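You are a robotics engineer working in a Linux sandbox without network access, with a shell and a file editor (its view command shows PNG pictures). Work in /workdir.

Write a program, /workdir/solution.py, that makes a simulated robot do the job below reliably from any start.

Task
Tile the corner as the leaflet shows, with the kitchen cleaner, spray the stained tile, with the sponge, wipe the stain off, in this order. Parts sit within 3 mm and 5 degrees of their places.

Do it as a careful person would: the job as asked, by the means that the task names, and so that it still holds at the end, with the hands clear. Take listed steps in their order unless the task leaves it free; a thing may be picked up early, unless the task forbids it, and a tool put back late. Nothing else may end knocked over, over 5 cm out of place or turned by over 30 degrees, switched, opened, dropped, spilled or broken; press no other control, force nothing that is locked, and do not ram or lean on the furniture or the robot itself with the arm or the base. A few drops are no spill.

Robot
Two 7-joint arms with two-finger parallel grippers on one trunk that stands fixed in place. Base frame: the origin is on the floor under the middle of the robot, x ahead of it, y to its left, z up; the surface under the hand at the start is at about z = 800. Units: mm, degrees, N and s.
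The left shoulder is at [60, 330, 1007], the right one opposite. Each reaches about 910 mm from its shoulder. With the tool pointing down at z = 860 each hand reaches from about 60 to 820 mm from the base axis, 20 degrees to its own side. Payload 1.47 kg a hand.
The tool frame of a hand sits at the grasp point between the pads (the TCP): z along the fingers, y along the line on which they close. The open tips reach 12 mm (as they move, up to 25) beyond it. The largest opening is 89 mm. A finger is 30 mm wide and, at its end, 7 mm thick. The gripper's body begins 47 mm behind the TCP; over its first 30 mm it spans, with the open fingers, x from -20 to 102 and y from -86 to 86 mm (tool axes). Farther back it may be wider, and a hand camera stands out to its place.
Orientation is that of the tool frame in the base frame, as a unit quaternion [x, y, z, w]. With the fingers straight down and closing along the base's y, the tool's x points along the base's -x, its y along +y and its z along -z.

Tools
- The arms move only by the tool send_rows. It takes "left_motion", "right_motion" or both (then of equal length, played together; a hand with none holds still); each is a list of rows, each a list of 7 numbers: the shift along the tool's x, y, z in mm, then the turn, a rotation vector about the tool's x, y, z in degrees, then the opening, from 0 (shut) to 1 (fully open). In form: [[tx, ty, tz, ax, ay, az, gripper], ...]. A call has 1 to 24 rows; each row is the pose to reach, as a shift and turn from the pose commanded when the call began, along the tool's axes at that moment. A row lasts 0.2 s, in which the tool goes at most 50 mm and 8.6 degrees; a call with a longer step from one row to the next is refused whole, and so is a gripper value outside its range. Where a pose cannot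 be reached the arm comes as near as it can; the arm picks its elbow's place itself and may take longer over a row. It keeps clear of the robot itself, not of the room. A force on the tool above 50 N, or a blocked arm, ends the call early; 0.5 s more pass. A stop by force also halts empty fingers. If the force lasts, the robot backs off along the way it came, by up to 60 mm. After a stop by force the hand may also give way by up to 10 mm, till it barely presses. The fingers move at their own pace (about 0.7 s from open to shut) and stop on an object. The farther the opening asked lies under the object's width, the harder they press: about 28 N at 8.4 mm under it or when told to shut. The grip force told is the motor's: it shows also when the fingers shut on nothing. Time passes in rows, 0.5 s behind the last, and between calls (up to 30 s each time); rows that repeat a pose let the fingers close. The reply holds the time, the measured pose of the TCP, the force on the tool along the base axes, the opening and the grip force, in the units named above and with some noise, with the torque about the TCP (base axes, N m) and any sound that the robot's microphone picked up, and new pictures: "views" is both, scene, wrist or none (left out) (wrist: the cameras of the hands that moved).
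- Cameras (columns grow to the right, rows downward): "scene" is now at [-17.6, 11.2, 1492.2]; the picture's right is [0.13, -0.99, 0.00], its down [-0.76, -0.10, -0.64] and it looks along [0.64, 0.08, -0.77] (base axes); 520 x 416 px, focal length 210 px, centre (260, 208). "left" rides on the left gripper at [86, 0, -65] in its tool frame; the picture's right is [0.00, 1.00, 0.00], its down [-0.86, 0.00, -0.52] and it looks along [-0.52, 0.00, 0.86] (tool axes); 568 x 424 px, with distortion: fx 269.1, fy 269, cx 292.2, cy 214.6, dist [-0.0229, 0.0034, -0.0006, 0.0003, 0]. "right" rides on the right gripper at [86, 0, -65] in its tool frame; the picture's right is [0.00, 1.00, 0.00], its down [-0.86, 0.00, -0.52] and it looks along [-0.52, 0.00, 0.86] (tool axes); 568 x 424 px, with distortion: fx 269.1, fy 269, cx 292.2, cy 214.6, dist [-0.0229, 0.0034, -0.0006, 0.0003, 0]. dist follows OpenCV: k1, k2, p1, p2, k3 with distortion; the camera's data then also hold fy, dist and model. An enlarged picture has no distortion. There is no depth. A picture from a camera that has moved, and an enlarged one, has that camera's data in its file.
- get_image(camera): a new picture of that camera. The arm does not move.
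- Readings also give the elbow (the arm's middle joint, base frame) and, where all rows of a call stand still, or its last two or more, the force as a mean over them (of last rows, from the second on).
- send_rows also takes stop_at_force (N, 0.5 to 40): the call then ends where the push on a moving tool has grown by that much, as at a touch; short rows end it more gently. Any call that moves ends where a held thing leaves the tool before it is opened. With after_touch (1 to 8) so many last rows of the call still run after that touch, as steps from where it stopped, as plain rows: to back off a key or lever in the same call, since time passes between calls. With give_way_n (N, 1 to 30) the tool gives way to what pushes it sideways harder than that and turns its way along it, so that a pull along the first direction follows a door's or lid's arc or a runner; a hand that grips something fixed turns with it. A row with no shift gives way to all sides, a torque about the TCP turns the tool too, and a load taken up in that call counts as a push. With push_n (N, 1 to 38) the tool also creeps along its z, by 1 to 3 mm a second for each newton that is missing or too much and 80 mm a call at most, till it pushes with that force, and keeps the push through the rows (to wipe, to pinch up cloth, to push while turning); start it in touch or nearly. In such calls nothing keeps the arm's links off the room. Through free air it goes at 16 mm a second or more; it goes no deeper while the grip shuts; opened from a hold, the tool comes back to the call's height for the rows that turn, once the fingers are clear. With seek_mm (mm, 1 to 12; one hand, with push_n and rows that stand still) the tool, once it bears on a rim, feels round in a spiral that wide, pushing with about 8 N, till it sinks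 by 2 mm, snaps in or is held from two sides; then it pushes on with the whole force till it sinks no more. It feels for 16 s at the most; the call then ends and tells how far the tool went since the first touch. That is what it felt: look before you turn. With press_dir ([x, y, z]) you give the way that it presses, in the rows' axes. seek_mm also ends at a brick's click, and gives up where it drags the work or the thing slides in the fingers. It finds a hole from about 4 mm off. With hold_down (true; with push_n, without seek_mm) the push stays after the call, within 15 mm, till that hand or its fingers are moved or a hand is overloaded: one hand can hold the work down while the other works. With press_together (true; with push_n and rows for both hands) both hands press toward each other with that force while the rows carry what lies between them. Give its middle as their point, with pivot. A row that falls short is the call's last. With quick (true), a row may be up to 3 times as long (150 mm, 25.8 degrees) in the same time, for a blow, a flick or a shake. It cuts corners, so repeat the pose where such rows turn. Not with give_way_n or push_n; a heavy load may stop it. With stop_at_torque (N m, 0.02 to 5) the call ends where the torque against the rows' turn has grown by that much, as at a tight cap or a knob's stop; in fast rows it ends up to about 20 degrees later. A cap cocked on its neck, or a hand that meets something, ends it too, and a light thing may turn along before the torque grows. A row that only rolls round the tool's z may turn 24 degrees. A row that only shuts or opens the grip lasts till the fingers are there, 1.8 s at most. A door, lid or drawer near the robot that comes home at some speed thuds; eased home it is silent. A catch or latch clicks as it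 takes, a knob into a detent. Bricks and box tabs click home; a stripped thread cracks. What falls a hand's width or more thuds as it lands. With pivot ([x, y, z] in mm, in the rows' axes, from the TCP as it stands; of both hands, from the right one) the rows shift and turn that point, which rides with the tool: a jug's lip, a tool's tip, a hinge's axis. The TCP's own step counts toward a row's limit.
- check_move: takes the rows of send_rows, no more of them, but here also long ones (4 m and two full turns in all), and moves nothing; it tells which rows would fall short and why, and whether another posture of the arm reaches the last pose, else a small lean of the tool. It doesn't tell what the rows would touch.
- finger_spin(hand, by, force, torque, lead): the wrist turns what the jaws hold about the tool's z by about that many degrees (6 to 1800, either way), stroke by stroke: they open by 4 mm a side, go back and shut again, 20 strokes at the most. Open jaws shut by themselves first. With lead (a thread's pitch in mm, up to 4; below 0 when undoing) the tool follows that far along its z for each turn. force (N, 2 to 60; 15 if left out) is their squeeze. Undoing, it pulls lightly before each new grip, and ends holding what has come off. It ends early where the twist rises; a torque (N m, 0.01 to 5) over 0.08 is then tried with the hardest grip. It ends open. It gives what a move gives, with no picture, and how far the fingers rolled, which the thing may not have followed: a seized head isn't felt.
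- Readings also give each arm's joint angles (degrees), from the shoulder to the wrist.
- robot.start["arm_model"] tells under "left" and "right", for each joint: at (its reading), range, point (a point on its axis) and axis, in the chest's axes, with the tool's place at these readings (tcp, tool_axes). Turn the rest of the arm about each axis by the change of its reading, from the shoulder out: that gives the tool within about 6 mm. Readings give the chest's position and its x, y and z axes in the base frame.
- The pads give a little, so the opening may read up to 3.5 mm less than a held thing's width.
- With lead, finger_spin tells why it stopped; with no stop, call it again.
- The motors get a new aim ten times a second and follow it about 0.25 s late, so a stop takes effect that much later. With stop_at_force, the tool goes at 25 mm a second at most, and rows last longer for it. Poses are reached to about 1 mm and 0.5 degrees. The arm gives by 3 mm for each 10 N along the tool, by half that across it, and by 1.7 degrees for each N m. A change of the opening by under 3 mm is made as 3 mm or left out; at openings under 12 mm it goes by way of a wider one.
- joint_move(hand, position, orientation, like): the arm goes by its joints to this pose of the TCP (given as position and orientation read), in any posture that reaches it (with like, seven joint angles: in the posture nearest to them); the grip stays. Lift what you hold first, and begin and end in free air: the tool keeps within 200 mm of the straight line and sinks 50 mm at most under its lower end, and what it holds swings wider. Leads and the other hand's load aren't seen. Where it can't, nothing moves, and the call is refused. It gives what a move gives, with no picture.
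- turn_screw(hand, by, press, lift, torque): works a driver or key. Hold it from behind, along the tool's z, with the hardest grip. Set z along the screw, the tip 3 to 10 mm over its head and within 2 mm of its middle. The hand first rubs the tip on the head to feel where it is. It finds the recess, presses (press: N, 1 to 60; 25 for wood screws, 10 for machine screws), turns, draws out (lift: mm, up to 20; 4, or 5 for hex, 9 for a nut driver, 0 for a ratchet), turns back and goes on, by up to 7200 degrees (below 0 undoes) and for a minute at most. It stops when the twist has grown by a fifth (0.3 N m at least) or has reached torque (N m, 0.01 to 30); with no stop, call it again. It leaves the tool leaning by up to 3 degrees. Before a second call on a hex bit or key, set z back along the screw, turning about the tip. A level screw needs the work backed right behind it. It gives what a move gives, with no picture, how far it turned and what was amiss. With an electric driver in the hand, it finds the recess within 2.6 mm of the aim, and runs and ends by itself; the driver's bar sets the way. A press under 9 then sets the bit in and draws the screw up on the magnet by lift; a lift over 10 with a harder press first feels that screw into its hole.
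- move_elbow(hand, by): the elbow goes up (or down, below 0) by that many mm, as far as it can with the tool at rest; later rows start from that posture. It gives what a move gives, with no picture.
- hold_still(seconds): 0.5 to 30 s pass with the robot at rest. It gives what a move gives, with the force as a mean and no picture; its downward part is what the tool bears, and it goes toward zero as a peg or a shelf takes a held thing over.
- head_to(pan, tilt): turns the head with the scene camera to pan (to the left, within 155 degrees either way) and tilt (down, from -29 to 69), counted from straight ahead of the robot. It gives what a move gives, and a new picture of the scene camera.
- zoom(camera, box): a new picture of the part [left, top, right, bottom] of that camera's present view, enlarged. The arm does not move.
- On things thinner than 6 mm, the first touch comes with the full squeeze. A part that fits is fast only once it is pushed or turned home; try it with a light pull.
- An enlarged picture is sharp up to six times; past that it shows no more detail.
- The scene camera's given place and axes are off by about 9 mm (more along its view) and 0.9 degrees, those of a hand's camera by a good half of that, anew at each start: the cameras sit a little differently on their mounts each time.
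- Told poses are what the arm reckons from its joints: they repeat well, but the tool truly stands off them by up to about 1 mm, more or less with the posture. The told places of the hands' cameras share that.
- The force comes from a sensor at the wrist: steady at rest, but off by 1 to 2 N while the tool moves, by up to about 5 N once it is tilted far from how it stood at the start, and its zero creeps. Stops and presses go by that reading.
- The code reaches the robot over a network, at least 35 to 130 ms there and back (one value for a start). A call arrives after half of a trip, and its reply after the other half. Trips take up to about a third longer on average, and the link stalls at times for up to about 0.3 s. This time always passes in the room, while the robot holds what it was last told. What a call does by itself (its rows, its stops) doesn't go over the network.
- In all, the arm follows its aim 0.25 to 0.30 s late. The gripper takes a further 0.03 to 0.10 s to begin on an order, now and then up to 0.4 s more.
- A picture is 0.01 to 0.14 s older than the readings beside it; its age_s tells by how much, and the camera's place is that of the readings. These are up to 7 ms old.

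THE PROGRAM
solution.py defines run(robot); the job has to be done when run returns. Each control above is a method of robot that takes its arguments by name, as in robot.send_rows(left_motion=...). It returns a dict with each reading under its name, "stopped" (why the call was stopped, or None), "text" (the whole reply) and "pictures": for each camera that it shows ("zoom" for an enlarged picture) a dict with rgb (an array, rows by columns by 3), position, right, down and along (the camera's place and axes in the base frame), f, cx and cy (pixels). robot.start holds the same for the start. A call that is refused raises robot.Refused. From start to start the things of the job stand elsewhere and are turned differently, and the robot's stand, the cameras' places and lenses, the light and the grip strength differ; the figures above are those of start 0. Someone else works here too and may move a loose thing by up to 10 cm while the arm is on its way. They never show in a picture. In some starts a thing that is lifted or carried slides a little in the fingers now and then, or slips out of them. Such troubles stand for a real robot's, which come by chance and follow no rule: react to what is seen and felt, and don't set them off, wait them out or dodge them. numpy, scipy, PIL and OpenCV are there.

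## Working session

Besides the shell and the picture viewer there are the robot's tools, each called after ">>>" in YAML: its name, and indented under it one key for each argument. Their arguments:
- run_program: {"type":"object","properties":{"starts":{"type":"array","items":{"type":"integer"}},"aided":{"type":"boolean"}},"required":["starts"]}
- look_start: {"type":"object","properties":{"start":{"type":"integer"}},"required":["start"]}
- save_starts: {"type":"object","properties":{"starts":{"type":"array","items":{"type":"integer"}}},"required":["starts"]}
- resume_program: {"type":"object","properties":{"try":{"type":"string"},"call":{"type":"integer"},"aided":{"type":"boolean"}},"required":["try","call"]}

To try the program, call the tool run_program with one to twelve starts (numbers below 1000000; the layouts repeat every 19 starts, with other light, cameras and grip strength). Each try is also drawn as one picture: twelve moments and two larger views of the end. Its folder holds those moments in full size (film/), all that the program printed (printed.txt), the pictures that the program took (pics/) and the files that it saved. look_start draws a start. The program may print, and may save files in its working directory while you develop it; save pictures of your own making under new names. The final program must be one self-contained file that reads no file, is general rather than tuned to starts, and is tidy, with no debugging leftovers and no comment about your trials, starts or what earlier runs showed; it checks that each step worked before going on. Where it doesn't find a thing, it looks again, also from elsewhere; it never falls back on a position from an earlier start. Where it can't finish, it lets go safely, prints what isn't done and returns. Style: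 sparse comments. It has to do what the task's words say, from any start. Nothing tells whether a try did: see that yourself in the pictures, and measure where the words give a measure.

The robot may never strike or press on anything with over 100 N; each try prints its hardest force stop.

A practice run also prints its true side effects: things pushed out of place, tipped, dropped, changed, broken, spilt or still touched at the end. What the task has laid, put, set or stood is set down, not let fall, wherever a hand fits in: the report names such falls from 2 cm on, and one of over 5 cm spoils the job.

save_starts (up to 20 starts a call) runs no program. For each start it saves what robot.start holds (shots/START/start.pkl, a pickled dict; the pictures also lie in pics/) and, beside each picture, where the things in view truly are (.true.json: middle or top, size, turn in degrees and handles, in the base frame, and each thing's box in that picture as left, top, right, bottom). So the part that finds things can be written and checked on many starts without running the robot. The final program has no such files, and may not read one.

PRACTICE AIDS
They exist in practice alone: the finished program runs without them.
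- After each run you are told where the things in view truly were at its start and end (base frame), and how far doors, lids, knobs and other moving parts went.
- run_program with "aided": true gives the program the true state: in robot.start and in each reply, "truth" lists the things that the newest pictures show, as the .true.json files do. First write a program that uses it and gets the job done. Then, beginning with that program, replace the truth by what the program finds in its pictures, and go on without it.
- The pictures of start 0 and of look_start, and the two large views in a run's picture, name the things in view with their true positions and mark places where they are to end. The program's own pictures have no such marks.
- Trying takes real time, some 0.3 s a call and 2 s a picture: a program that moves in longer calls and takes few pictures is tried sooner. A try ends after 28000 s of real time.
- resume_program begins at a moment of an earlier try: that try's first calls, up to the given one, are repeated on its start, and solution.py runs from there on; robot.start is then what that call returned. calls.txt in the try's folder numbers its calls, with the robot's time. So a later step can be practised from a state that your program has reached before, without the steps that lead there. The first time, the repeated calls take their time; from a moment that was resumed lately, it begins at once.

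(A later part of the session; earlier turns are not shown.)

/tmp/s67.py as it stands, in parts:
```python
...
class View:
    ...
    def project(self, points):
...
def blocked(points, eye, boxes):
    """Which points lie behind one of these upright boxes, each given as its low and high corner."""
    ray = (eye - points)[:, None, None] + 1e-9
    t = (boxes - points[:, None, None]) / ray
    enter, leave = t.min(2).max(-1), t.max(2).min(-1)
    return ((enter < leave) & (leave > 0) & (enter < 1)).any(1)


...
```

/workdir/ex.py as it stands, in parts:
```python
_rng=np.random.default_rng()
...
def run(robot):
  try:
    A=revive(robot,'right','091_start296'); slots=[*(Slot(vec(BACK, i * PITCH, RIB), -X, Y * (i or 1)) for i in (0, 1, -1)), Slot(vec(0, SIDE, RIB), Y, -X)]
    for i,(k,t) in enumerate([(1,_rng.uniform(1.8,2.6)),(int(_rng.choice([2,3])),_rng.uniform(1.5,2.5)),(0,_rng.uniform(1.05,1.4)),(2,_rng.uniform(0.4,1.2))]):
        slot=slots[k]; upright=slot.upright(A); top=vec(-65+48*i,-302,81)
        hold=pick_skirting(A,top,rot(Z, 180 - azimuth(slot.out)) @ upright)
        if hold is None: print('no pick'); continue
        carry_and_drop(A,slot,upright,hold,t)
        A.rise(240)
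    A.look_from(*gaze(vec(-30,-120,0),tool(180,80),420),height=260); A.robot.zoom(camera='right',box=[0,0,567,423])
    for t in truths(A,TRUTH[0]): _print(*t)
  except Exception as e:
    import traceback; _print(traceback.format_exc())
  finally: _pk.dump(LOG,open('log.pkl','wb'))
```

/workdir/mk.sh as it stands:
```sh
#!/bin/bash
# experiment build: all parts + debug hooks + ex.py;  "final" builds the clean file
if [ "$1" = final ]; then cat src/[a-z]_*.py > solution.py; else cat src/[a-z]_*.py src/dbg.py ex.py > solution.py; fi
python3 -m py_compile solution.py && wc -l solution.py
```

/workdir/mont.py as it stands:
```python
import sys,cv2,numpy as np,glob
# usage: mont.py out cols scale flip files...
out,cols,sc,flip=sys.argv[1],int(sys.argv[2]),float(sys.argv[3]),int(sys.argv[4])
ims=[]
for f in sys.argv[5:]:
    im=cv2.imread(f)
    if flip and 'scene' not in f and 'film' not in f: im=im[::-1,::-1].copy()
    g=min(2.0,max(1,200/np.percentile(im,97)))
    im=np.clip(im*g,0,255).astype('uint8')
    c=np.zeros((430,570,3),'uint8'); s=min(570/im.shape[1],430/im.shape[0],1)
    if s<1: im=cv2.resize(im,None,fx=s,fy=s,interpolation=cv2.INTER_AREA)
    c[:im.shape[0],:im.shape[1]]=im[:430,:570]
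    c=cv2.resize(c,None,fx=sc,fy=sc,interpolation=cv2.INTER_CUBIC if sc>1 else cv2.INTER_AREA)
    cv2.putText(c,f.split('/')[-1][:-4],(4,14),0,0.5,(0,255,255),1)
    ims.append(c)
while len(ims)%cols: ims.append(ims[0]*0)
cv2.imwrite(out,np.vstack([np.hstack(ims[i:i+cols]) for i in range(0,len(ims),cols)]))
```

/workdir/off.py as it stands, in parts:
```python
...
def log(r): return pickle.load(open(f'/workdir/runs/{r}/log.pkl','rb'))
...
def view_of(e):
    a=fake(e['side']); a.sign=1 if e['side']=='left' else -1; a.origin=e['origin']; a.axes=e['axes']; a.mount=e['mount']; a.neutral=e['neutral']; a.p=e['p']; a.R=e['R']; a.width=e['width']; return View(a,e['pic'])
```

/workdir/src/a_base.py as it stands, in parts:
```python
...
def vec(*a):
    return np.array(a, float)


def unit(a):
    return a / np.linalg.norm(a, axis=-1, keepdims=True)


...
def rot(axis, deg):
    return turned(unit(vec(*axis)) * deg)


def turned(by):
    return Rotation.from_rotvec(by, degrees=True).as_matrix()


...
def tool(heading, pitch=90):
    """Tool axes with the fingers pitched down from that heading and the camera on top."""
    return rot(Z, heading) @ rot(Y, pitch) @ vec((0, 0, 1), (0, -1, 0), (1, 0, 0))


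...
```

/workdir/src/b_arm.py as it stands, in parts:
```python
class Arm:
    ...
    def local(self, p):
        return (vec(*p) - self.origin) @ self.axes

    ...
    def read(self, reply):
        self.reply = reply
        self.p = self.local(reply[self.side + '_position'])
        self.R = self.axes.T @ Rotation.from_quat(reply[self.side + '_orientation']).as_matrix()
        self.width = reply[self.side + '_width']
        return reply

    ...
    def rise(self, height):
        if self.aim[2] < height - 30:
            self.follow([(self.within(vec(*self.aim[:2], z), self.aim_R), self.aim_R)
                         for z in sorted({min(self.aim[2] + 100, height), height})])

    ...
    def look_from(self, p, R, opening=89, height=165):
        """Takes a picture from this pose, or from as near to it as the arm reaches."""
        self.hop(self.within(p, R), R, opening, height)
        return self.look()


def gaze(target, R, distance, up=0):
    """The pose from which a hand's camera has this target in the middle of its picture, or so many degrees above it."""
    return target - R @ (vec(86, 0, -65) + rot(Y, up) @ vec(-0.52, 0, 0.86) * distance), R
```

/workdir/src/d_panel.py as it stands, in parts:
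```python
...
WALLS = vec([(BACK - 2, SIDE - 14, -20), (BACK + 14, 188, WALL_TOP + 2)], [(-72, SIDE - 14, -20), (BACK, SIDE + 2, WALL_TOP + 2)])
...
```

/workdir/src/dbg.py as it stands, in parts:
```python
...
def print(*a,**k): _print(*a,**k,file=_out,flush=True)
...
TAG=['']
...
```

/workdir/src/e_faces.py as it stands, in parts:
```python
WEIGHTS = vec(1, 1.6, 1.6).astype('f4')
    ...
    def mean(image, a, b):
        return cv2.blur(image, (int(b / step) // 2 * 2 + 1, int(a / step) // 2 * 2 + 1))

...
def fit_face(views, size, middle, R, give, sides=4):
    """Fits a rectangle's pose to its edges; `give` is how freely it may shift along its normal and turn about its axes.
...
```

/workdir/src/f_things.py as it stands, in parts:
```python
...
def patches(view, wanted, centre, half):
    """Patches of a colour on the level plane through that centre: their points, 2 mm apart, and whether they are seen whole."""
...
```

```bash
cd /workdir; python3 - <<'E'
s=open('ex_fall.py').read()
s=s.replace("""        A.rise(240)
""","""        near=vec(A.p[0]-20,A.p[1],20); A.rise(240); TAG.append(f'fall{i}')
        for h in (90,180,0,-90): A.look_from(*gaze(near,tool(h),330,8),height=220)
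        TAG.pop()
""").replace("(1,_rng.uniform(1.8,2.6)),(int(_rng.choice([2,3])),_rng.uniform(1.5,2.5)),(0,_rng.uniform(1.05,1.4)),(2,_rng.uniform(0.4,1.2))","(1,_rng.uniform(1.7,2.2)),(int(_rng.choice([2,3])),_rng.uniform(1.7,2.3)),(0,_rng.uniform(0.7,1.15))").replace("'091_start296'","FOLDER").replace("; A.robot.zoom(camera='right',box=[0,0,567,423])","")
open('ex_fall.py','w').write(s)
E
(echo "FOLDER='091_start301'"; cat ex_fall.py) > ex.py; ./mk.sh; python3 -c "import cv2;print(cv2.__version__, hasattr(cv2,'approxPolyN'))"
```

```text
1663 solution.py
4.12.0 True
```

>>> resume_program:
  try: "091_start301"
  call: 354
  aided: true

```text
start 301: the program ran to its end; ended at 776 s after 49 calls; force stops 0; side effects: none; picture: runs/097_start301/film.png
truly, at the start (base frame, mm): white floor tile middle [385.0, 385.0, 824.0], turned 0.0 degrees; white floor tile middle [358.0, 255.0, 824.0], turned -90.0 degrees; white floor tile middle [358.0, -39.0, 824.0], turned -90.0 degrees; white floor tile middle [358.0, -186.0, 824.0], turned -90.0 degrees; grey floor tile middle [532.0, 365.0, 824.0], turned 0.0 degrees; grey floor tile middle [532.0, 435.0, 824.0], turned 0.0 degrees; grey floor tile middle [358.0, 108.0, 824.0], turned -90.0 degrees; skirting tile middle [579.0, -186.0, 863.0], turned -90.0 degrees; stained tile middle [435.0, -186.0, 863.0], turned -90.0 degrees; skirting tile middle [483.0, -186.0, 863.0], turned -90.0 degrees; skirting tile middle [531.0, -186.0, 863.0], turned -90.0 degrees; kitchen cleaner middle [858.0, -204.0, 935.0], turned 120.0 degrees; sponge middle [687.0, -197.0, 816.0]; corner panel middle [506.0, 110.0, 873.0], turned -90.0 degrees; tiling board middle [455.0, 90.0, 816.0], turned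 -90.0 degrees
truly, at the end (base frame, mm): white floor tile middle [501.0, 262.0, 840.0], turned 180.0 degrees; white floor tile middle [500.0, 203.0, 840.0], turned 180.0 degrees; white floor tile middle [500.0, -29.0, 840.0], turned 0.0 degrees; white floor tile middle [500.0, 29.0, 840.0], turned 0.0 degrees; grey floor tile middle [539.0, 116.0, 840.0], turned -90.0 degrees; grey floor tile middle [500.0, 116.0, 840.0], turned -90.0 degrees; grey floor tile middle [461.0, 116.0, 840.0], turned -90.0 degrees; skirting tile middle [579.0, -186.0, 863.0], turned -90.0 degrees; stained tile middle [504.0, 233.0, 897.0], turned -90.0 degrees; skirting tile middle [422.0, 0.0, 839.0], turned -89.0 degrees; skirting tile middle [531.0, -186.0, 863.0], turned -90.0 degrees; kitchen cleaner middle [858.0, -204.0, 935.0], turned 120.0 degrees; sponge middle [687.0, -197.0, 816.0]; corner panel middle [506.0, 111.0, 873.0], turned -90.0 degrees; tiling board middle [455.0, 90.0, 816.0], turned -90.0 degrees
truly, parts that move: left double base unit door turns from 0 (shut) to 108 (open) degrees: 0 at the start, 0 to 0 on the way, 0 at the end; top drawer slides from 0 (shut) to 475 (open) mm: 0 at the start, 0 to 0 on the way, 0 at the end; blue trigger turns from 0 (shut) to 30 (open) degrees: -0 at the start, -0 to -0 on the way, -0 at the end; second drawer slides from 0 (shut) to 475 (open) mm: 0 at the start, 0 to 0 on the way, 0 at the end; kitchen cleaner trigger turns from 0 (shut) to 20 (open) degrees: -0 at the start, -0 to -0 on the way, -0 at the end
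skir [  78.3 -302.2   28.3] -90.0 0
stai [  4.9 117.1  62.3] -90.0 0
skir [ -78.  -115.6    4.3] -89.0 118
skir [  30.3 -302.    28.3] -90.0 0
```

>>> resume_program:
  try: "091_start301"
  call: 354
  aided: true

```text
start 301: the program ran to its end; ended at 769 s after 46 calls; force stops 0; side effects: none; picture: runs/098_start301/film.png
truly, at the start (base frame, mm): white floor tile middle [385.0, 385.0, 824.0], turned 0.0 degrees; white floor tile middle [358.0, 255.0, 824.0], turned -90.0 degrees; white floor tile middle [358.0, -39.0, 824.0], turned -90.0 degrees; white floor tile middle [358.0, -186.0, 824.0], turned -90.0 degrees; grey floor tile middle [532.0, 365.0, 824.0], turned 0.0 degrees; grey floor tile middle [532.0, 435.0, 824.0], turned 0.0 degrees; grey floor tile middle [358.0, 108.0, 824.0], turned -90.0 degrees; skirting tile middle [579.0, -186.0, 863.0], turned -90.0 degrees; stained tile middle [435.0, -186.0, 863.0], turned -90.0 degrees; skirting tile middle [483.0, -186.0, 863.0], turned -90.0 degrees; skirting tile middle [531.0, -186.0, 863.0], turned -90.0 degrees; kitchen cleaner middle [858.0, -204.0, 935.0], turned 120.0 degrees; sponge middle [687.0, -197.0, 816.0]; corner panel middle [506.0, 110.0, 873.0], turned -90.0 degrees; tiling board middle [455.0, 90.0, 816.0], turned -90.0 degrees
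truly, at the end (base frame, mm): white floor tile middle [501.0, 261.0, 840.0], turned 180.0 degrees; white floor tile middle [500.0, 203.0, 840.0], turned 180.0 degrees; white floor tile middle [500.0, -29.0, 840.0], turned 0.0 degrees; white floor tile middle [500.0, 29.0, 840.0], turned 0.0 degrees; grey floor tile middle [539.0, 116.0, 840.0], turned -90.0 degrees; grey floor tile middle [500.0, 116.0, 840.0], turned -90.0 degrees; grey floor tile middle [461.0, 116.0, 840.0], turned -90.0 degrees; skirting tile middle [579.0, -186.0, 863.0], turned -90.0 degrees; stained tile middle [428.0, 185.0, 840.0], turned -90.0 degrees; skirting tile middle [496.0, -3.0, 901.0], turned -64.0 degrees; skirting tile middle [531.0, -183.0, 863.0], turned -90.0 degrees; kitchen cleaner middle [858.0, -204.0, 935.0], turned 120.0 degrees; sponge middle [687.0, -197.0, 816.0]; corner panel middle [506.0, 110.0, 873.0], turned -90.0 degrees; tiling board middle [455.0, 90.0, 816.0], turned -90.0 degrees
truly, parts that move: blue trigger turns from 0 (shut) to 30 (open) degrees: -0 at the start, -0 to -0 on the way, -0 at the end; kitchen cleaner trigger turns from 0 (shut) to 20 (open) degrees: -0 at the start, -0 to -0 on the way, -0 at the end
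skir [  78.3 -302.2   28.3] -90.0 0
stai [-71.3  69.4   5.3] -90.0 120
skir [  -4.  -118.8   66.3] -64.0 90
skir [  30.3 -299.    28.3] -90.0 0
```

>>> resume_program:
  try: "091_start301"
  call: 354
  aided: true

```text
start 301: the program ran to its end; ended at 776 s after 47 calls; force stops 0; side effects: none; picture: runs/099_start301/film.png
truly, at the start (base frame, mm): white floor tile middle [385.0, 385.0, 824.0], turned 0.0 degrees; white floor tile middle [358.0, 255.0, 824.0], turned -90.0 degrees; white floor tile middle [358.0, -39.0, 824.0], turned -90.0 degrees; white floor tile middle [358.0, -186.0, 824.0], turned -90.0 degrees; grey floor tile middle [532.0, 365.0, 824.0], turned 0.0 degrees; grey floor tile middle [532.0, 435.0, 824.0], turned 0.0 degrees; grey floor tile middle [358.0, 108.0, 824.0], turned -90.0 degrees; skirting tile middle [579.0, -186.0, 863.0], turned -90.0 degrees; stained tile middle [435.0, -186.0, 863.0], turned -90.0 degrees; skirting tile middle [483.0, -186.0, 863.0], turned -90.0 degrees; skirting tile middle [531.0, -186.0, 863.0], turned -90.0 degrees; kitchen cleaner middle [858.0, -204.0, 935.0], turned 120.0 degrees; sponge middle [687.0, -197.0, 816.0]; corner panel middle [506.0, 110.0, 873.0], turned -90.0 degrees; tiling board middle [455.0, 90.0, 816.0], turned -90.0 degrees
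truly, at the end (base frame, mm): white floor tile middle [501.0, 262.0, 840.0], turned 180.0 degrees; white floor tile middle [500.0, 203.0, 840.0], turned -180.0 degrees; white floor tile middle [500.0, -29.0, 840.0], turned 0.0 degrees; white floor tile middle [500.0, 29.0, 840.0], turned 0.0 degrees; grey floor tile middle [539.0, 116.0, 840.0], turned -90.0 degrees; grey floor tile middle [500.0, 116.0, 840.0], turned -90.0 degrees; grey floor tile middle [462.0, 116.0, 840.0], turned -90.0 degrees; skirting tile middle [581.0, -186.0, 864.0], turned -90.0 degrees; stained tile middle [418.0, 126.0, 837.0], turned -90.0 degrees; skirting tile middle [492.0, -12.0, 897.0], turned -179.0 degrees; skirting tile middle [553.0, -141.0, 877.0], turned -95.0 degrees; kitchen cleaner middle [858.0, -204.0, 935.0], turned 120.0 degrees; sponge middle [687.0, -197.0, 816.0]; corner panel middle [506.0, 111.0, 873.0], turned -90.0 degrees; tiling board middle [455.0, 90.0, 816.0], turned -90.0 degrees
truly, parts that move: blue trigger turns from 0 (shut) to 30 (open) degrees: -0 at the start, -0 to -0 on the way, -0 at the end; kitchen cleaner trigger turns from 0 (shut) to 20 (open) degrees: -0 at the start, -0 to -0 on the way, -0 at the end
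skir [  80.3 -302.2   29.3] -90.0 3
stai [-81.5  10.4   2.3] -90.0 116
skir [  -8.  -127.8   62.3] -179.0 0
skir [  52.5 -257.1   42.3] -95.0 28
```

```bash
cd /workdir; cat > fallen_eye.py <<'E'
def outlined_faces(view, size):
    """Poses of a rectangle of this size that would show as one of the picture's even patches."""
    pic, colours = view.picture, view.colours * WEIGHTS
    K = vec((pic['f'], 0, pic['cx'] - 0.5), (0, pic.get('fy', pic['f']), pic['cy'] - 0.5), (0, 0, 1))
    axes = view.R @ turned(view.arm.mount[3:]) @ view.R.T @ view.told_axes
    corners = vec((1, 1, 0), (1, -1, 0), (-1, -1, 0), (-1, 1, 0)) * (*size, 0) / 2
    slope = np.sqrt(sum((ndimage.gaussian_filter(colours, (1, 1, 0), order) ** 2).sum(2) for order in ((1, 0, 0), (0, 1, 0))))
    for limit in (0.012, 0.02, 0.035):
        even = cv2.morphologyEx((slope < limit) * view.free, cv2.MORPH_OPEN, np.ones((5, 5)))
        for outline in cv2.findContours(cv2.dilate(even, np.ones((3, 3))), cv2.RETR_LIST, cv2.CHAIN_APPROX_SIMPLE)[0]:
            if not 1500 < cv2.contourArea(outline, oriented=True) * -1 < 20000:
                continue
            quad = cv2.approxPolyN(outline, 4).reshape(4, 2).astype(float)
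            for shift in (0, 1):
                _, turns, places, errors = cv2.solvePnPGeneric(corners, np.roll(quad, shift, 0), K, pic.get('dist'), flags=cv2.SOLVEPNP_IPPE)
                for turn, place, error in zip(turns, places, errors):
                    if error < 3:
                        p, F = view.eye + axes @ place[:, 0], axes @ cv2.Rodrigues(turn)[0]
                        yield p, F @ rot(X, 180 * (F[:, 2] @ (view.eye - p) < 0))


def spot_fallen(views, size):
    found = []
    for view in views:
        for p, F in outlined_faces(view, size):
            if -60 < p[2] < 110 and np.linalg.norm(p - view.eye) < 500:
                p, F, share = fit_face([view], size, p, F, (30, 20, 20, 30))
                if share.min() > 0.3:
                    facing = [other for other in views if unit(other.eye - p) @ F[:, 2] > 0.15]
                    if facing:
                        p, F, share = fit_face(facing, size, p, F, (30, 20, 20, 30))
                        found.append((share.mean(), share.min(), len(facing), p, F))
    found.sort(key=lambda item: -item[0])
    return [item for i, item in enumerate(found) if all(np.linalg.norm(item[3] - other[3]) > 6 for other in found[:i])]
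E
cat > t_fallen.py <<'E'
exec(open('/workdir/off.py').read()); exec(open('/workdir/fallen_eye.py').read())
np.set_printoptions(precision=0)
for r in sys.argv[1:]:
    L=log(r)
    for tag in sorted({e['tag'] for e in L if e['tag'].startswith('fall')}):
        E=[e for e in L if e['tag']==tag]; V=[view_of(e) for e in E]; a=V[0].arm
        T={}
        for e in E:
            for t in e['truth']:
                if t['name'] in('skirting tile','stained tile'): T[tuple(np.round(a.local(t['centre'])))]=t
        t0=time.time(); S=spot_fallen(V,(113,105))
        print(r,tag,f'{time.time()-t0:.1f}s',[(vec(*k),t['tilt']) for k,t in T.items() if not(abs(k[1]+302)<5 and abs(k[2]-28)<3)])
        for m,mn,n,p,F in S[:5]:
            if m<0.5: break
            c=p-F[:,2]*4.5; d=min(np.linalg.norm(c-k) for k in T)
            print(f'    {m:.2f} {mn:.2f} {n} {c} slope {np.degrees(np.arccos(F[2,2])):.0f} longz {F[2,0]:.2f} err {d:.1f}')
E
python3 t_fallen.py 097_start301 098_start301 099_start301 2>&1 | sed 's/array//g'
```

```text
097_start301 fall0 1.7s [(([  5., 117.,  62.]), 0)]
    0.79 0.50 1 [-10. 107.  85.] slope 97 longz -0.99 err 29.6
    0.69 0.39 2 [  5. 116.  63.] slope 91 longz 0.01 err 1.5
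097_start301 fall1 2.5s [(([  5., 117.,  62.]), 0), (([ -78., -116.,    4.]), 118)]
    0.92 0.79 1 [  1. 110.  68.] slope 93 longz 1.00 err 10.3
    0.91 0.71 1 [  5. 117.  61.] slope 90 longz -0.00 err 1.0
    0.88 0.71 1 [ -2. 127.  52.] slope 91 longz -0.02 err 15.7
    0.82 0.64 1 [  37. -303.   28.] slope 96 longz -0.13 err 6.9
    0.77 0.36 1 [  25. -290.   50.] slope 100 longz -0.98 err 25.1
097_start301 fall2 1.3s [(([  5., 117.,  62.]), 0), (([ -78., -116.,    4.]), 118)]
098_start301 fall0 4.7s [(([-71.,  69.,   6.]), 120)]
    0.54 0.16 4 [-73.  70.   3.] slope 34 longz -0.03 err 3.9
098_start301 fall1 2.3s [(([-71.,  69.,   5.]), 120), (([  -4., -119.,   66.]), 90)]
    0.86 0.79 1 [ -10. -119.   56.] slope 90 longz -1.00 err 11.9
    0.79 0.50 1 [  38. -303.   28.] slope 98 longz -0.14 err 8.3
    0.79 0.57 1 [ -19. -121.   37.] slope 86 longz -0.01 err 32.7
    0.75 0.29 1 [  23. -289.   52.] slope 102 longz -0.97 err 28.7
    0.62 0.29 1 [-113.  124.   43.] slope 111 longz -0.84 err 78.7
098_start301 fall2 1.1s [(([-71.,  69.,   5.]), 120), (([  -4., -119.,   66.]), 90)]
    0.96 0.93 1 [ -12. -112.   57.] slope 90 longz 1.00 err 13.7
099_start301 fall0 5.4s [(([-82.,  10.,   2.]), 116)]
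    0.55 0.09 4 [-83.   8.   1.] slope 29 longz 0.02 err 2.4
099_start301 fall1 2.5s [(([-82.,  10.,   2.]), 116), (([  -8., -128.,   62.]), 0)]
    0.86 0.57 1 [ -10. -123.   55.] slope 90 longz 0.00 err 8.8
    0.84 0.43 1 [ -10. -133.   71.] slope 95 longz 1.00 err 10.8
    0.77 0.64 1 [ -10. -119.   73.] slope 90 longz -1.00 err 14.2
    0.75 0.50 1 [  37. -303.   31.] slope 98 longz -0.13 err 7.2
    0.71 0.21 1 [  22. -291.   54.] slope 102 longz -0.97 err 29.4
099_start301 fall2 2.7s [(([-82.,  10.,   2.]), 116), (([  -8., -128.,   62.]), 0), (([  52., -257.,   42.]), 28)]
    0.71 0.50 1 [  -2. -127.   72.] slope 84 longz 0.97 err 11.5
    0.67 0.32 3 [  -7. -127.   62.] slope 91 longz 0.02 err 1.5
    0.52 0.37 4 [-79.   6.  11.] slope 31 longz 0.50 err 10.2
```

```bash
cd /workdir; P=runs/099_start301/pics; F=$(ls $P/*right.png | tail -9 | head -8); python3 mont.py v/a.png 4 0.8 0 $F
```

```text
(no output)
```

View /workdir/v/a.png

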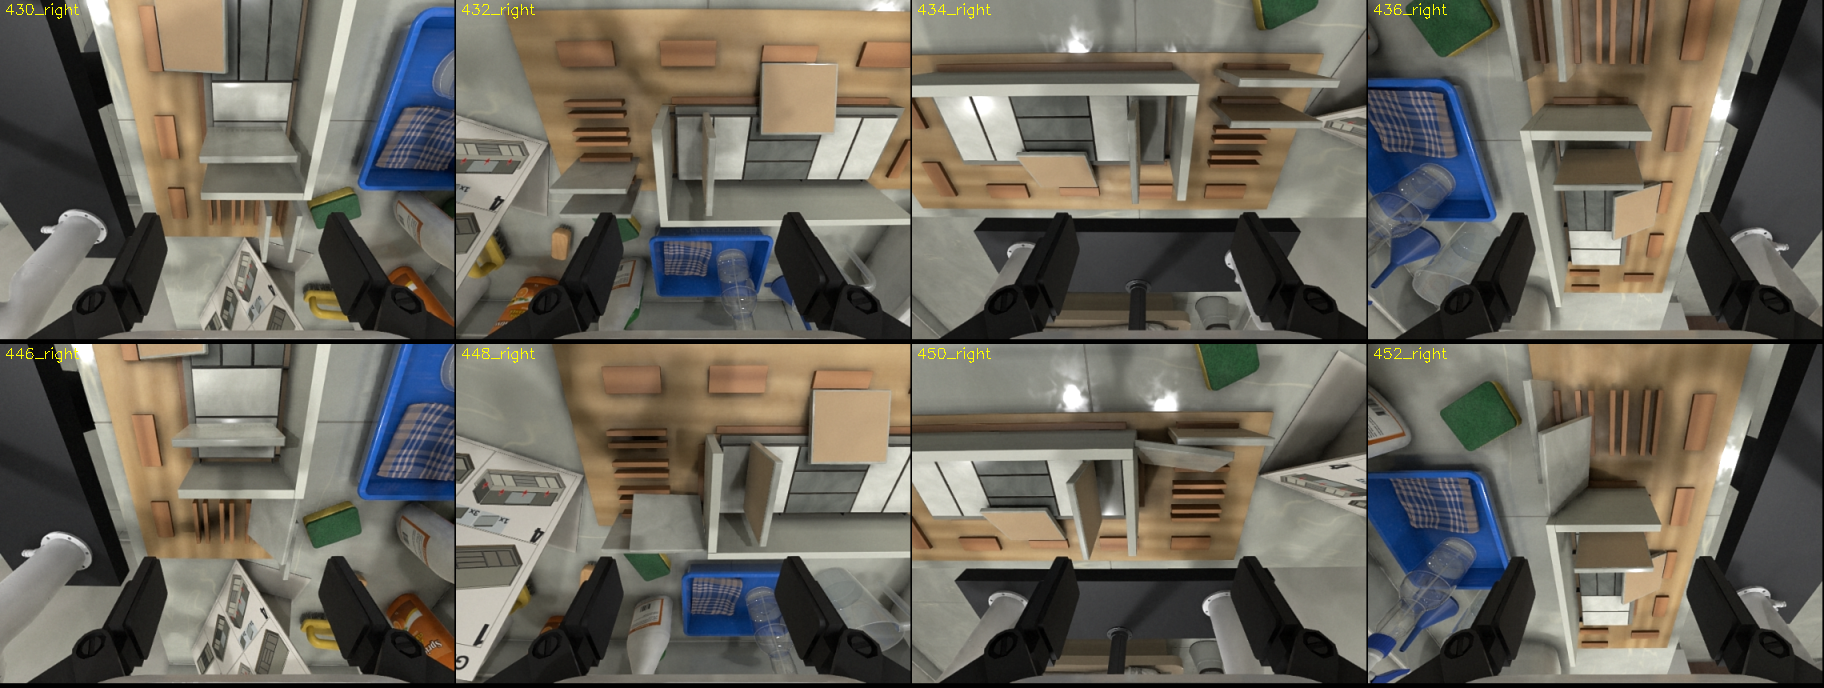

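```bash
cd /workdir; cat > fallen_eye.py <<'E'
LENGTH,HEIGHT,THICK=113,105,9
CORNERS = vec(*[(x, y, z) for z in (1, -1) for x, y in ((1, 1), (1, -1), (-1, -1), (-1, 1))]) * (LENGTH, HEIGHT, THICK) / 2
NEXT = [1, 2, 3, 0, 5, 6, 7, 4]


def edge_maps(view, spread):
    """For each of 12 directions, how clearly an edge runs that way within `spread` pixels of each pixel."""
    dy, dx = (ndimage.gaussian_filter(view.colours * WEIGHTS, (0.6, 0.6, 0), order) for order in ((1, 0, 0), (0, 1, 0)))
    maps = []
    for c, s, _ in map(level, range(0, 180, 15)):
        across, along = (np.linalg.norm(d, axis=2) for d in (c * dy - s * dx, c * dx + s * dy))
        ridge = across / (cv2.dilate(across, np.ones((3, 3))) + 1e-6)
        clear = np.tanh(np.maximum(across - 2 * along, 0) / 0.025) * ridge ** 2
        maps.append(np.maximum.reduce([cv2.dilate(clear, np.ones((2 * r + 1,) * 2)) * (1 - r / (spread + 1)) for r in range(spread + 1)]))
    return np.where(view.free, maps, 0.3).astype('f4')


def outline_match(views, maps, p, F, boxes=None):
    """How well the edges of skirting tiles with these middles and axes show in the views."""
    corners = p[:, None] + CORNERS @ F.transpose(0, 2, 1)
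    t, total, count = np.linspace(0.1, 0.9, 5)[:, None], 0, 0
    for view, edges in zip(views, maps):
        eye = np.einsum('ni,nij->nj', view.eye - p, F)[:, None] - CORNERS
        outward = (CORNERS + CORNERS[NEXT]) * (1, 1, 0)
        shown = ((eye[..., 2] * CORNERS[:, 2] > 0) | ((eye * outward).sum(2) > 0))[..., None] * np.ones(5, 'f4')
        if boxes is not None:
            points = corners[:, :, None] + t * (corners[:, NEXT] - corners)[:, :, None]
            shown *= ~blocked(points.reshape(-1, 3), view.eye, boxes).reshape(shown.shape)
        uv = view.project(corners).astype('f4')
        run = uv[:, NEXT] - uv
        u, v = (uv[:, :, None] + t.astype('f4') * run[:, :, None] + 0.5).astype('i4').clip(0, np.array(edges.shape[:0:-1]) - 1).transpose(3, 0, 1, 2)
        way = np.round(np.arctan2(run[..., 1], run[..., 0]) * 12 / np.pi).astype(int)[..., None] % 12
        total, count = total + (edges[way, v, u] * shown).sum(2), count + shown.sum(2)
    sides = (total[:, :4] + total[:, 4:] + 1) / (count[:, :4] + count[:, 4:] + 4)
    return sides.prod(1) ** 0.25


def ground(p):
    x, y = p[..., 0], p[..., 1]
    return np.select([(abs(x) < 69) & (abs(y) < 185), (abs(x - 7) < 85) & (abs(y + 302) < 45)], [10, -3], -24)


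def spot_fallen(views, near, known, boxes, N=300000):
    rng = np.random.default_rng(0)
    slope, on_end = rng.choice([0, 28, 45, 62, 90], N), rng.random(N) < 0.3
    F = Rotation.from_euler('ZXZ', np.c_[rng.uniform(0, 360, N), slope, 90 * on_end], degrees=True).as_matrix()
    p = near * (1, 1, 0) + rng.normal(size=(N, 3)) * (55, 65, 0)
    foot = np.where(on_end[:, None], F[..., 0] * LENGTH, F[..., 1] * HEIGHT) / 2 * (slope > 0)[:, None] + F[..., 2] * THICK / 2
    p[:, 2] = ground(p - foot) + foot[:, 2]
    for spread, keep in ((8, 3000), (5, 600), (3, 150), (1, 40)):
        maps = [edge_maps(view, spread) for view in views]
        match = lambda p, F, boxes=None: outline_match(views, maps, p, F, boxes) * (np.linalg.norm(p[:, None] - known, axis=2).min(1) > 14)
        score = match(p, F)
        best = np.argsort(-score)[:keep]
        p, F, score = p[best], F[best], score[best]
        for _ in range(int(60000 // keep) // 1 if keep>500 else 150):
            step = rng.normal(size=(keep, 6)) * rng.random((keep, 1)) * (spread + 1) * 0.6
            q, G = p + step[:, :3], turned(step[:, 3:]) @ F
            new = match(q, G); better = new > score
            p[better], F[better], score[better] = q[better], G[better], new[better]
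    score = match(p, F, boxes)
    found = sorted(zip(score, p, F), key=lambda item: -item[0])
    return [item for i, item in enumerate(found) if all(np.linalg.norm(item[1] - other[1]) > 6 for other in found[:i])]
E
cat > t_fallen.py <<'E'
exec(open('/workdir/off.py').read()); exec(open('/workdir/fallen_eye.py').read())
np.set_printoptions(precision=0)
def one(job):
        r,tag=job; L=log(r); out=[]
        E=[e for e in L if e['tag']==tag]; V=[view_of(e) for e in E]; a=V[0].arm
        T={}
        for e in E:
            for t in e['truth']:
                if t['name'] in('skirting tile','stained tile'): T[tuple(np.round(a.local(t['centre'])))]=t
        near=np.mean([v.p for v in V],0)
        rack=[vec(*k) for k in T if abs(k[1]+302)<5 and abs(k[2]-28)<3]
        boxes=np.concatenate([WALLS,vec(*[(k-(5,57,53),k+(5,57,53)) for k in rack])])
        t0=time.time(); S=spot_fallen(V,near,vec(*rack),boxes)
        out.append(f"{r} {tag} {time.time()-t0:.1f}s {near} {[(vec(*k),t['tilt']) for k,t in T.items() if not(abs(k[1]+302)<5 and abs(k[2]-28)<3)]}")
        for m,c,F in S[:3]:
            d=min(np.linalg.norm(c-k) for k in T)
            out.append(f'    {m:.2f} {c} slope {np.degrees(np.arccos(abs(F[2,2]))):.0f} longz {F[2,0]:.2f} err {d:.1f}')
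        return '\n'.join(out)
import multiprocessing as mp
jobs=[(r,tag) for r in sys.argv[1:] for tag in sorted({e['tag'] for e in log(r) if e['tag'].startswith('fall')})]
for o in mp.Pool(4).map(one,jobs): print(o)
E
nproc; OMP_NUM_THREADS=1 python3 t_fallen.py 097_start301 098_start301 099_start301 2>&1 | sed 's/array//g'
```

```text
2
097_start301 fall0 22.8s [-59.  28. 259.] [(([  5., 117.,  62.]), 0)]
    0.62 [  -0. -112.   10.] slope 6 longz 0.02 err 191.2
    0.58 [  4. 116.  62.] slope 90 longz -0.00 err 1.4
    0.56 [-30.  -1.   1.] slope 19 longz -0.01 err 137.3
097_start301 fall1 22.9s [   8. -116.  260.] [(([  5., 117.,  62.]), 0), (([ -78., -116.,    4.]), 118)]
    0.64 [ -77. -116.    7.] slope 29 longz -0.04 err 3.6
    0.59 [-1. -3. 14.] slope 5 longz 0.03 err 129.0
    0.56 [-32.  -1.  10.] slope 4 longz 0.02 err 123.6
097_start301 fall2 22.7s [   7. -262.  260.] [(([  5., 117.,  62.]), 0), (([ -78., -116.,    4.]), 118)]
    0.47 [  29. -302.   44.] slope 90 longz -0.01 err 16.2
098_start301 fall0 22.1s [-63.  36. 260.] [(([-71.,  69.,   6.]), 120)]
    0.63 [-74.  69.   2.] slope 33 longz 0.01 err 5.1
    0.60 [  -0. -112.   11.] slope 5 longz 0.03 err 191.2
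098_start301 fall1 22.1s [ -19. -115.  260.] [(([-71.,  69.,   5.]), 120), (([  -4., -119.,   66.]), 90)]
    0.61 [  -5. -119.   67.] slope 90 longz 1.00 err 1.3
098_start301 fall2 22.0s [   9. -285.  260.] [(([-71.,  69.,   5.]), 120), (([  -4., -119.,   66.]), 90)]
    0.48 [  29. -299.   42.] slope 89 longz -0.01 err 14.1
099_start301 fall0 21.9s [-50.  25. 260.] [(([-82.,  10.,   2.]), 116)]
    0.68 [-81.  11.   5.] slope 26 longz -0.01 err 3.0
099_start301 fall1 21.7s [ -19. -148.  260.] [(([-82.,  10.,   2.]), 116), (([  -8., -128.,   62.]), 0)]
    0.62 [  -9. -127.   62.] slope 90 longz -0.00 err 1.6
099_start301 fall2 10.4s [   3. -216.  260.] [(([-82.,  10.,   2.]), 116), (([  -8., -128.,   62.]), 0), (([  52., -257.,   42.]), 28)]
    0.62 [  52. -257.   43.] slope 64 longz 0.13 err 0.9
    0.62 [  -9. -128.   64.] slope 90 longz 0.00 err 1.8
```

```bash
cd /workdir; cat > fallen_eye.py <<'E'
LENGTH,HEIGHT,THICK=113,105,9
CORNERS = vec(*[(x, y, z) for z in (1, -1) for x, y in ((1, 1), (1, -1), (-1, -1), (-1, 1))]) * (LENGTH, HEIGHT, THICK) / 2
NEXT = [1, 2, 3, 0, 5, 6, 7, 4]


def edge_maps(view, spread):
    """For each of 12 directions, how clearly an edge runs that way near each pixel; last, how busy the picture is there."""
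    dy, dx = (ndimage.gaussian_filter(view.colours * WEIGHTS, (0.6, 0.6, 0), order) for order in ((1, 0, 0), (0, 1, 0)))
    maps = []
    for c, s, _ in map(level, range(0, 180, 15)):
        across, along = (np.linalg.norm(d, axis=2) for d in (c * dy - s * dx, c * dx + s * dy))
        clear = np.tanh(np.maximum(across - 2 * along, 0) / 0.025) * (across / (cv2.dilate(across, None) + 1e-6)) ** 2
        near = np.max([cv2.dilate(clear, None, iterations=r) * (1 - r / (spread + 1)) for r in range(spread + 1)], 0)
        maps.append(cv2.GaussianBlur(near, (0, 0), 0.5))
    busy = cv2.blur((np.linalg.norm(np.hypot(dx, dy), axis=2) > 0.07) * 1.0, (13, 13))
    return np.where(view.free, [*maps, busy], 0.1).astype('f4')


def outline_match(views, maps, p, F, boxes=None):
    """How well skirting tiles with these middles and axes fit the views: clear edges round an even face."""
    def at(table, way, uv):
        u, v = np.moveaxis((uv + 0.5).astype('i4').clip(0, np.array(table.shape[:0:-1]) - 1), -1, 0)
        return table[way, v, u]

    corners = p[:, None] + CORNERS @ F.transpose(0, 2, 1)
    t, total, count, busy, facing = np.linspace(0.1, 0.9, 5)[:, None], 1, 4, 0, 1e-3
    for view, table in zip(views, maps):
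        eye = np.einsum('ni,nij->nj', view.eye - p, F)
        shown = (eye[:, None, 2] * CORNERS[:, 2] > 0) | (((eye[:, None] - CORNERS) * (CORNERS + CORNERS[NEXT]))[..., :2].sum(2) > 0)
        shown = shown[..., None].repeat(5, 2)
        if boxes is not None:
            points = corners[:, :, None] + t * (corners[:, NEXT] - corners)[:, :, None]
            shown &= ~blocked(points.reshape(-1, 3), view.eye, boxes).reshape(shown.shape)
        uv = view.project(corners)
        run = uv[:, NEXT] - uv
        way = np.round(np.arctan2(run[..., 1], run[..., 0]) * 12 / np.pi).astype(int)[..., None] % 12
        points = uv[:, :, None] + t * run[:, :, None]
        total, count = total + (at(table, way, points) * shown).reshape(-1, 2, 4, 5).sum((1, 3)), count + shown.reshape(-1, 2, 4, 5).sum((1, 3))
        weight = unit(eye)[:, 2] ** 4
        busy, facing = busy + weight * at(table, 12, 0.6 * points[:, :4] + 0.4 * uv.mean(1)[:, None, None]).mean((1, 2)), facing + weight
    return (total / count).prod(1) ** 0.25 * (1 - busy / facing)


def ground(p):
    x, y = p[..., 0], p[..., 1]
    return np.select([(abs(x) < 69) & (abs(y) < 185), (abs(x - 7) < 85) & (abs(y + 302) < 45)], [10, -3], -24)


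def spot_fallen(views, near, known, boxes, N=200000):
    def match(p, F):
        return outline_match(views, maps, p, F, boxes if keep < 50 else None) * (np.linalg.norm(p[:, None] - known, axis=2).min(1) > 14)

    rng = np.random.default_rng(0)
    slope, on_end = rng.choice([0, 28, 45, 62, 90], N), rng.random(N) < 0.3
    F = Rotation.from_euler('ZXZ', np.c_[rng.uniform(0, 360, N), slope, 90 * on_end], degrees=True).as_matrix()
    p = near * (1, 1, 0) + rng.normal(size=(N, 3)) * (55, 65, 0)
    foot = np.where(on_end[:, None], F[..., 0] * LENGTH, F[..., 1] * HEIGHT) / 2 * (slope > 0)[:, None] + F[..., 2] * THICK / 2
    p[:, 2] = ground(p - foot) + foot[:, 2]
    for spread, keep, tries in ((8, 3000, 1), (4, 400, 8), (2, 40, 20), (1, 8, 80)):
        maps = [edge_maps(view, spread) for view in views]
        best = np.argsort(-match(p, F))[:keep]
        p, F = p[best], F[best]
        score = match(p, F)
        for _ in range(20):
            step = rng.normal(size=(keep * tries, 6)) * rng.random((keep * tries, 1)) * (spread + 1) * 0.6
            q, G = p.repeat(tries, 0) + step[:, :3], turned(step[:, 3:]) @ F.repeat(tries, 0)
            new = match(q, G)
            best = new.reshape(keep, tries).argmax(1) + np.arange(keep) * tries
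            better = new[best] > score
            p[better], F[better], score[better] = q[best[better]], G[best[better]], new[best[better]]
    found = sorted(zip(score, p, F), key=lambda item: -item[0])
    return [item for i, item in enumerate(found) if all(np.linalg.norm(item[1] - other[1]) > 6 for other in found[:i])]
E
sed -i 's/Pool(4)/Pool(2)/' t_fallen.py; OMP_NUM_THREADS=1 python3 t_fallen.py 097_start301 098_start301 099_start301 2>&1 | sed 's/array//g'
```

```text
097_start301 fall0 17.3s [-59.  28. 259.] [(([  5., 117.,  62.]), 0)]
    0.55 [  4. 116.  60.] slope 89 longz -0.01 err 2.2
097_start301 fall1 15.5s [   8. -116.  260.] [(([  5., 117.,  62.]), 0), (([ -78., -116.,    4.]), 118)]
    0.61 [ -76. -116.    7.] slope 29 longz -0.04 err 3.8
097_start301 fall2 15.8s [   7. -262.  260.] [(([  5., 117.,  62.]), 0), (([ -78., -116.,    4.]), 118)]
    0.55 [ -78. -116.    7.] slope 29 longz -0.01 err 2.6
    0.48 [ -76. -125.   18.] slope 31 longz 0.00 err 16.7
    0.47 [  27. -118.   14.] slope 0 longz 0.00 err 105.6
098_start301 fall0 17.3s [-63.  36. 260.] [(([-71.,  69.,   6.]), 120)]
    0.62 [-74.  70.   2.] slope 33 longz 0.03 err 4.4
098_start301 fall1 15.6s [ -19. -115.  260.] [(([-71.,  69.,   5.]), 120), (([  -4., -119.,   66.]), 90)]
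    0.56 [  -5. -119.   67.] slope 90 longz 1.00 err 1.2
098_start301 fall2 15.5s [   9. -285.  260.] [(([-71.,  69.,   5.]), 120), (([  -4., -119.,   66.]), 90)]
    0.49 [  -9. -185.   37.] slope 88 longz -0.07 err 72.4
    0.49 [ -12. -182.   28.] slope 87 longz -0.18 err 73.9
    0.47 [  -6. -120.   67.] slope 89 longz 1.00 err 2.5
099_start301 fall0 16.7s [-50.  25. 260.] [(([-82.,  10.,   2.]), 116)]
    0.65 [-81.  11.   5.] slope 26 longz -0.01 err 3.0
099_start301 fall1 15.3s [ -19. -148.  260.] [(([-82.,  10.,   2.]), 116), (([  -8., -128.,   62.]), 0)]
    0.57 [ -10. -127.   62.] slope 90 longz -0.01 err 1.8
099_start301 fall2 13.1s [   3. -216.  260.] [(([-82.,  10.,   2.]), 116), (([  -8., -128.,   62.]), 0), (([  52., -257.,   42.]), 28)]
    0.58 [  52. -257.   42.] slope 64 longz 0.13 err 0.4
```

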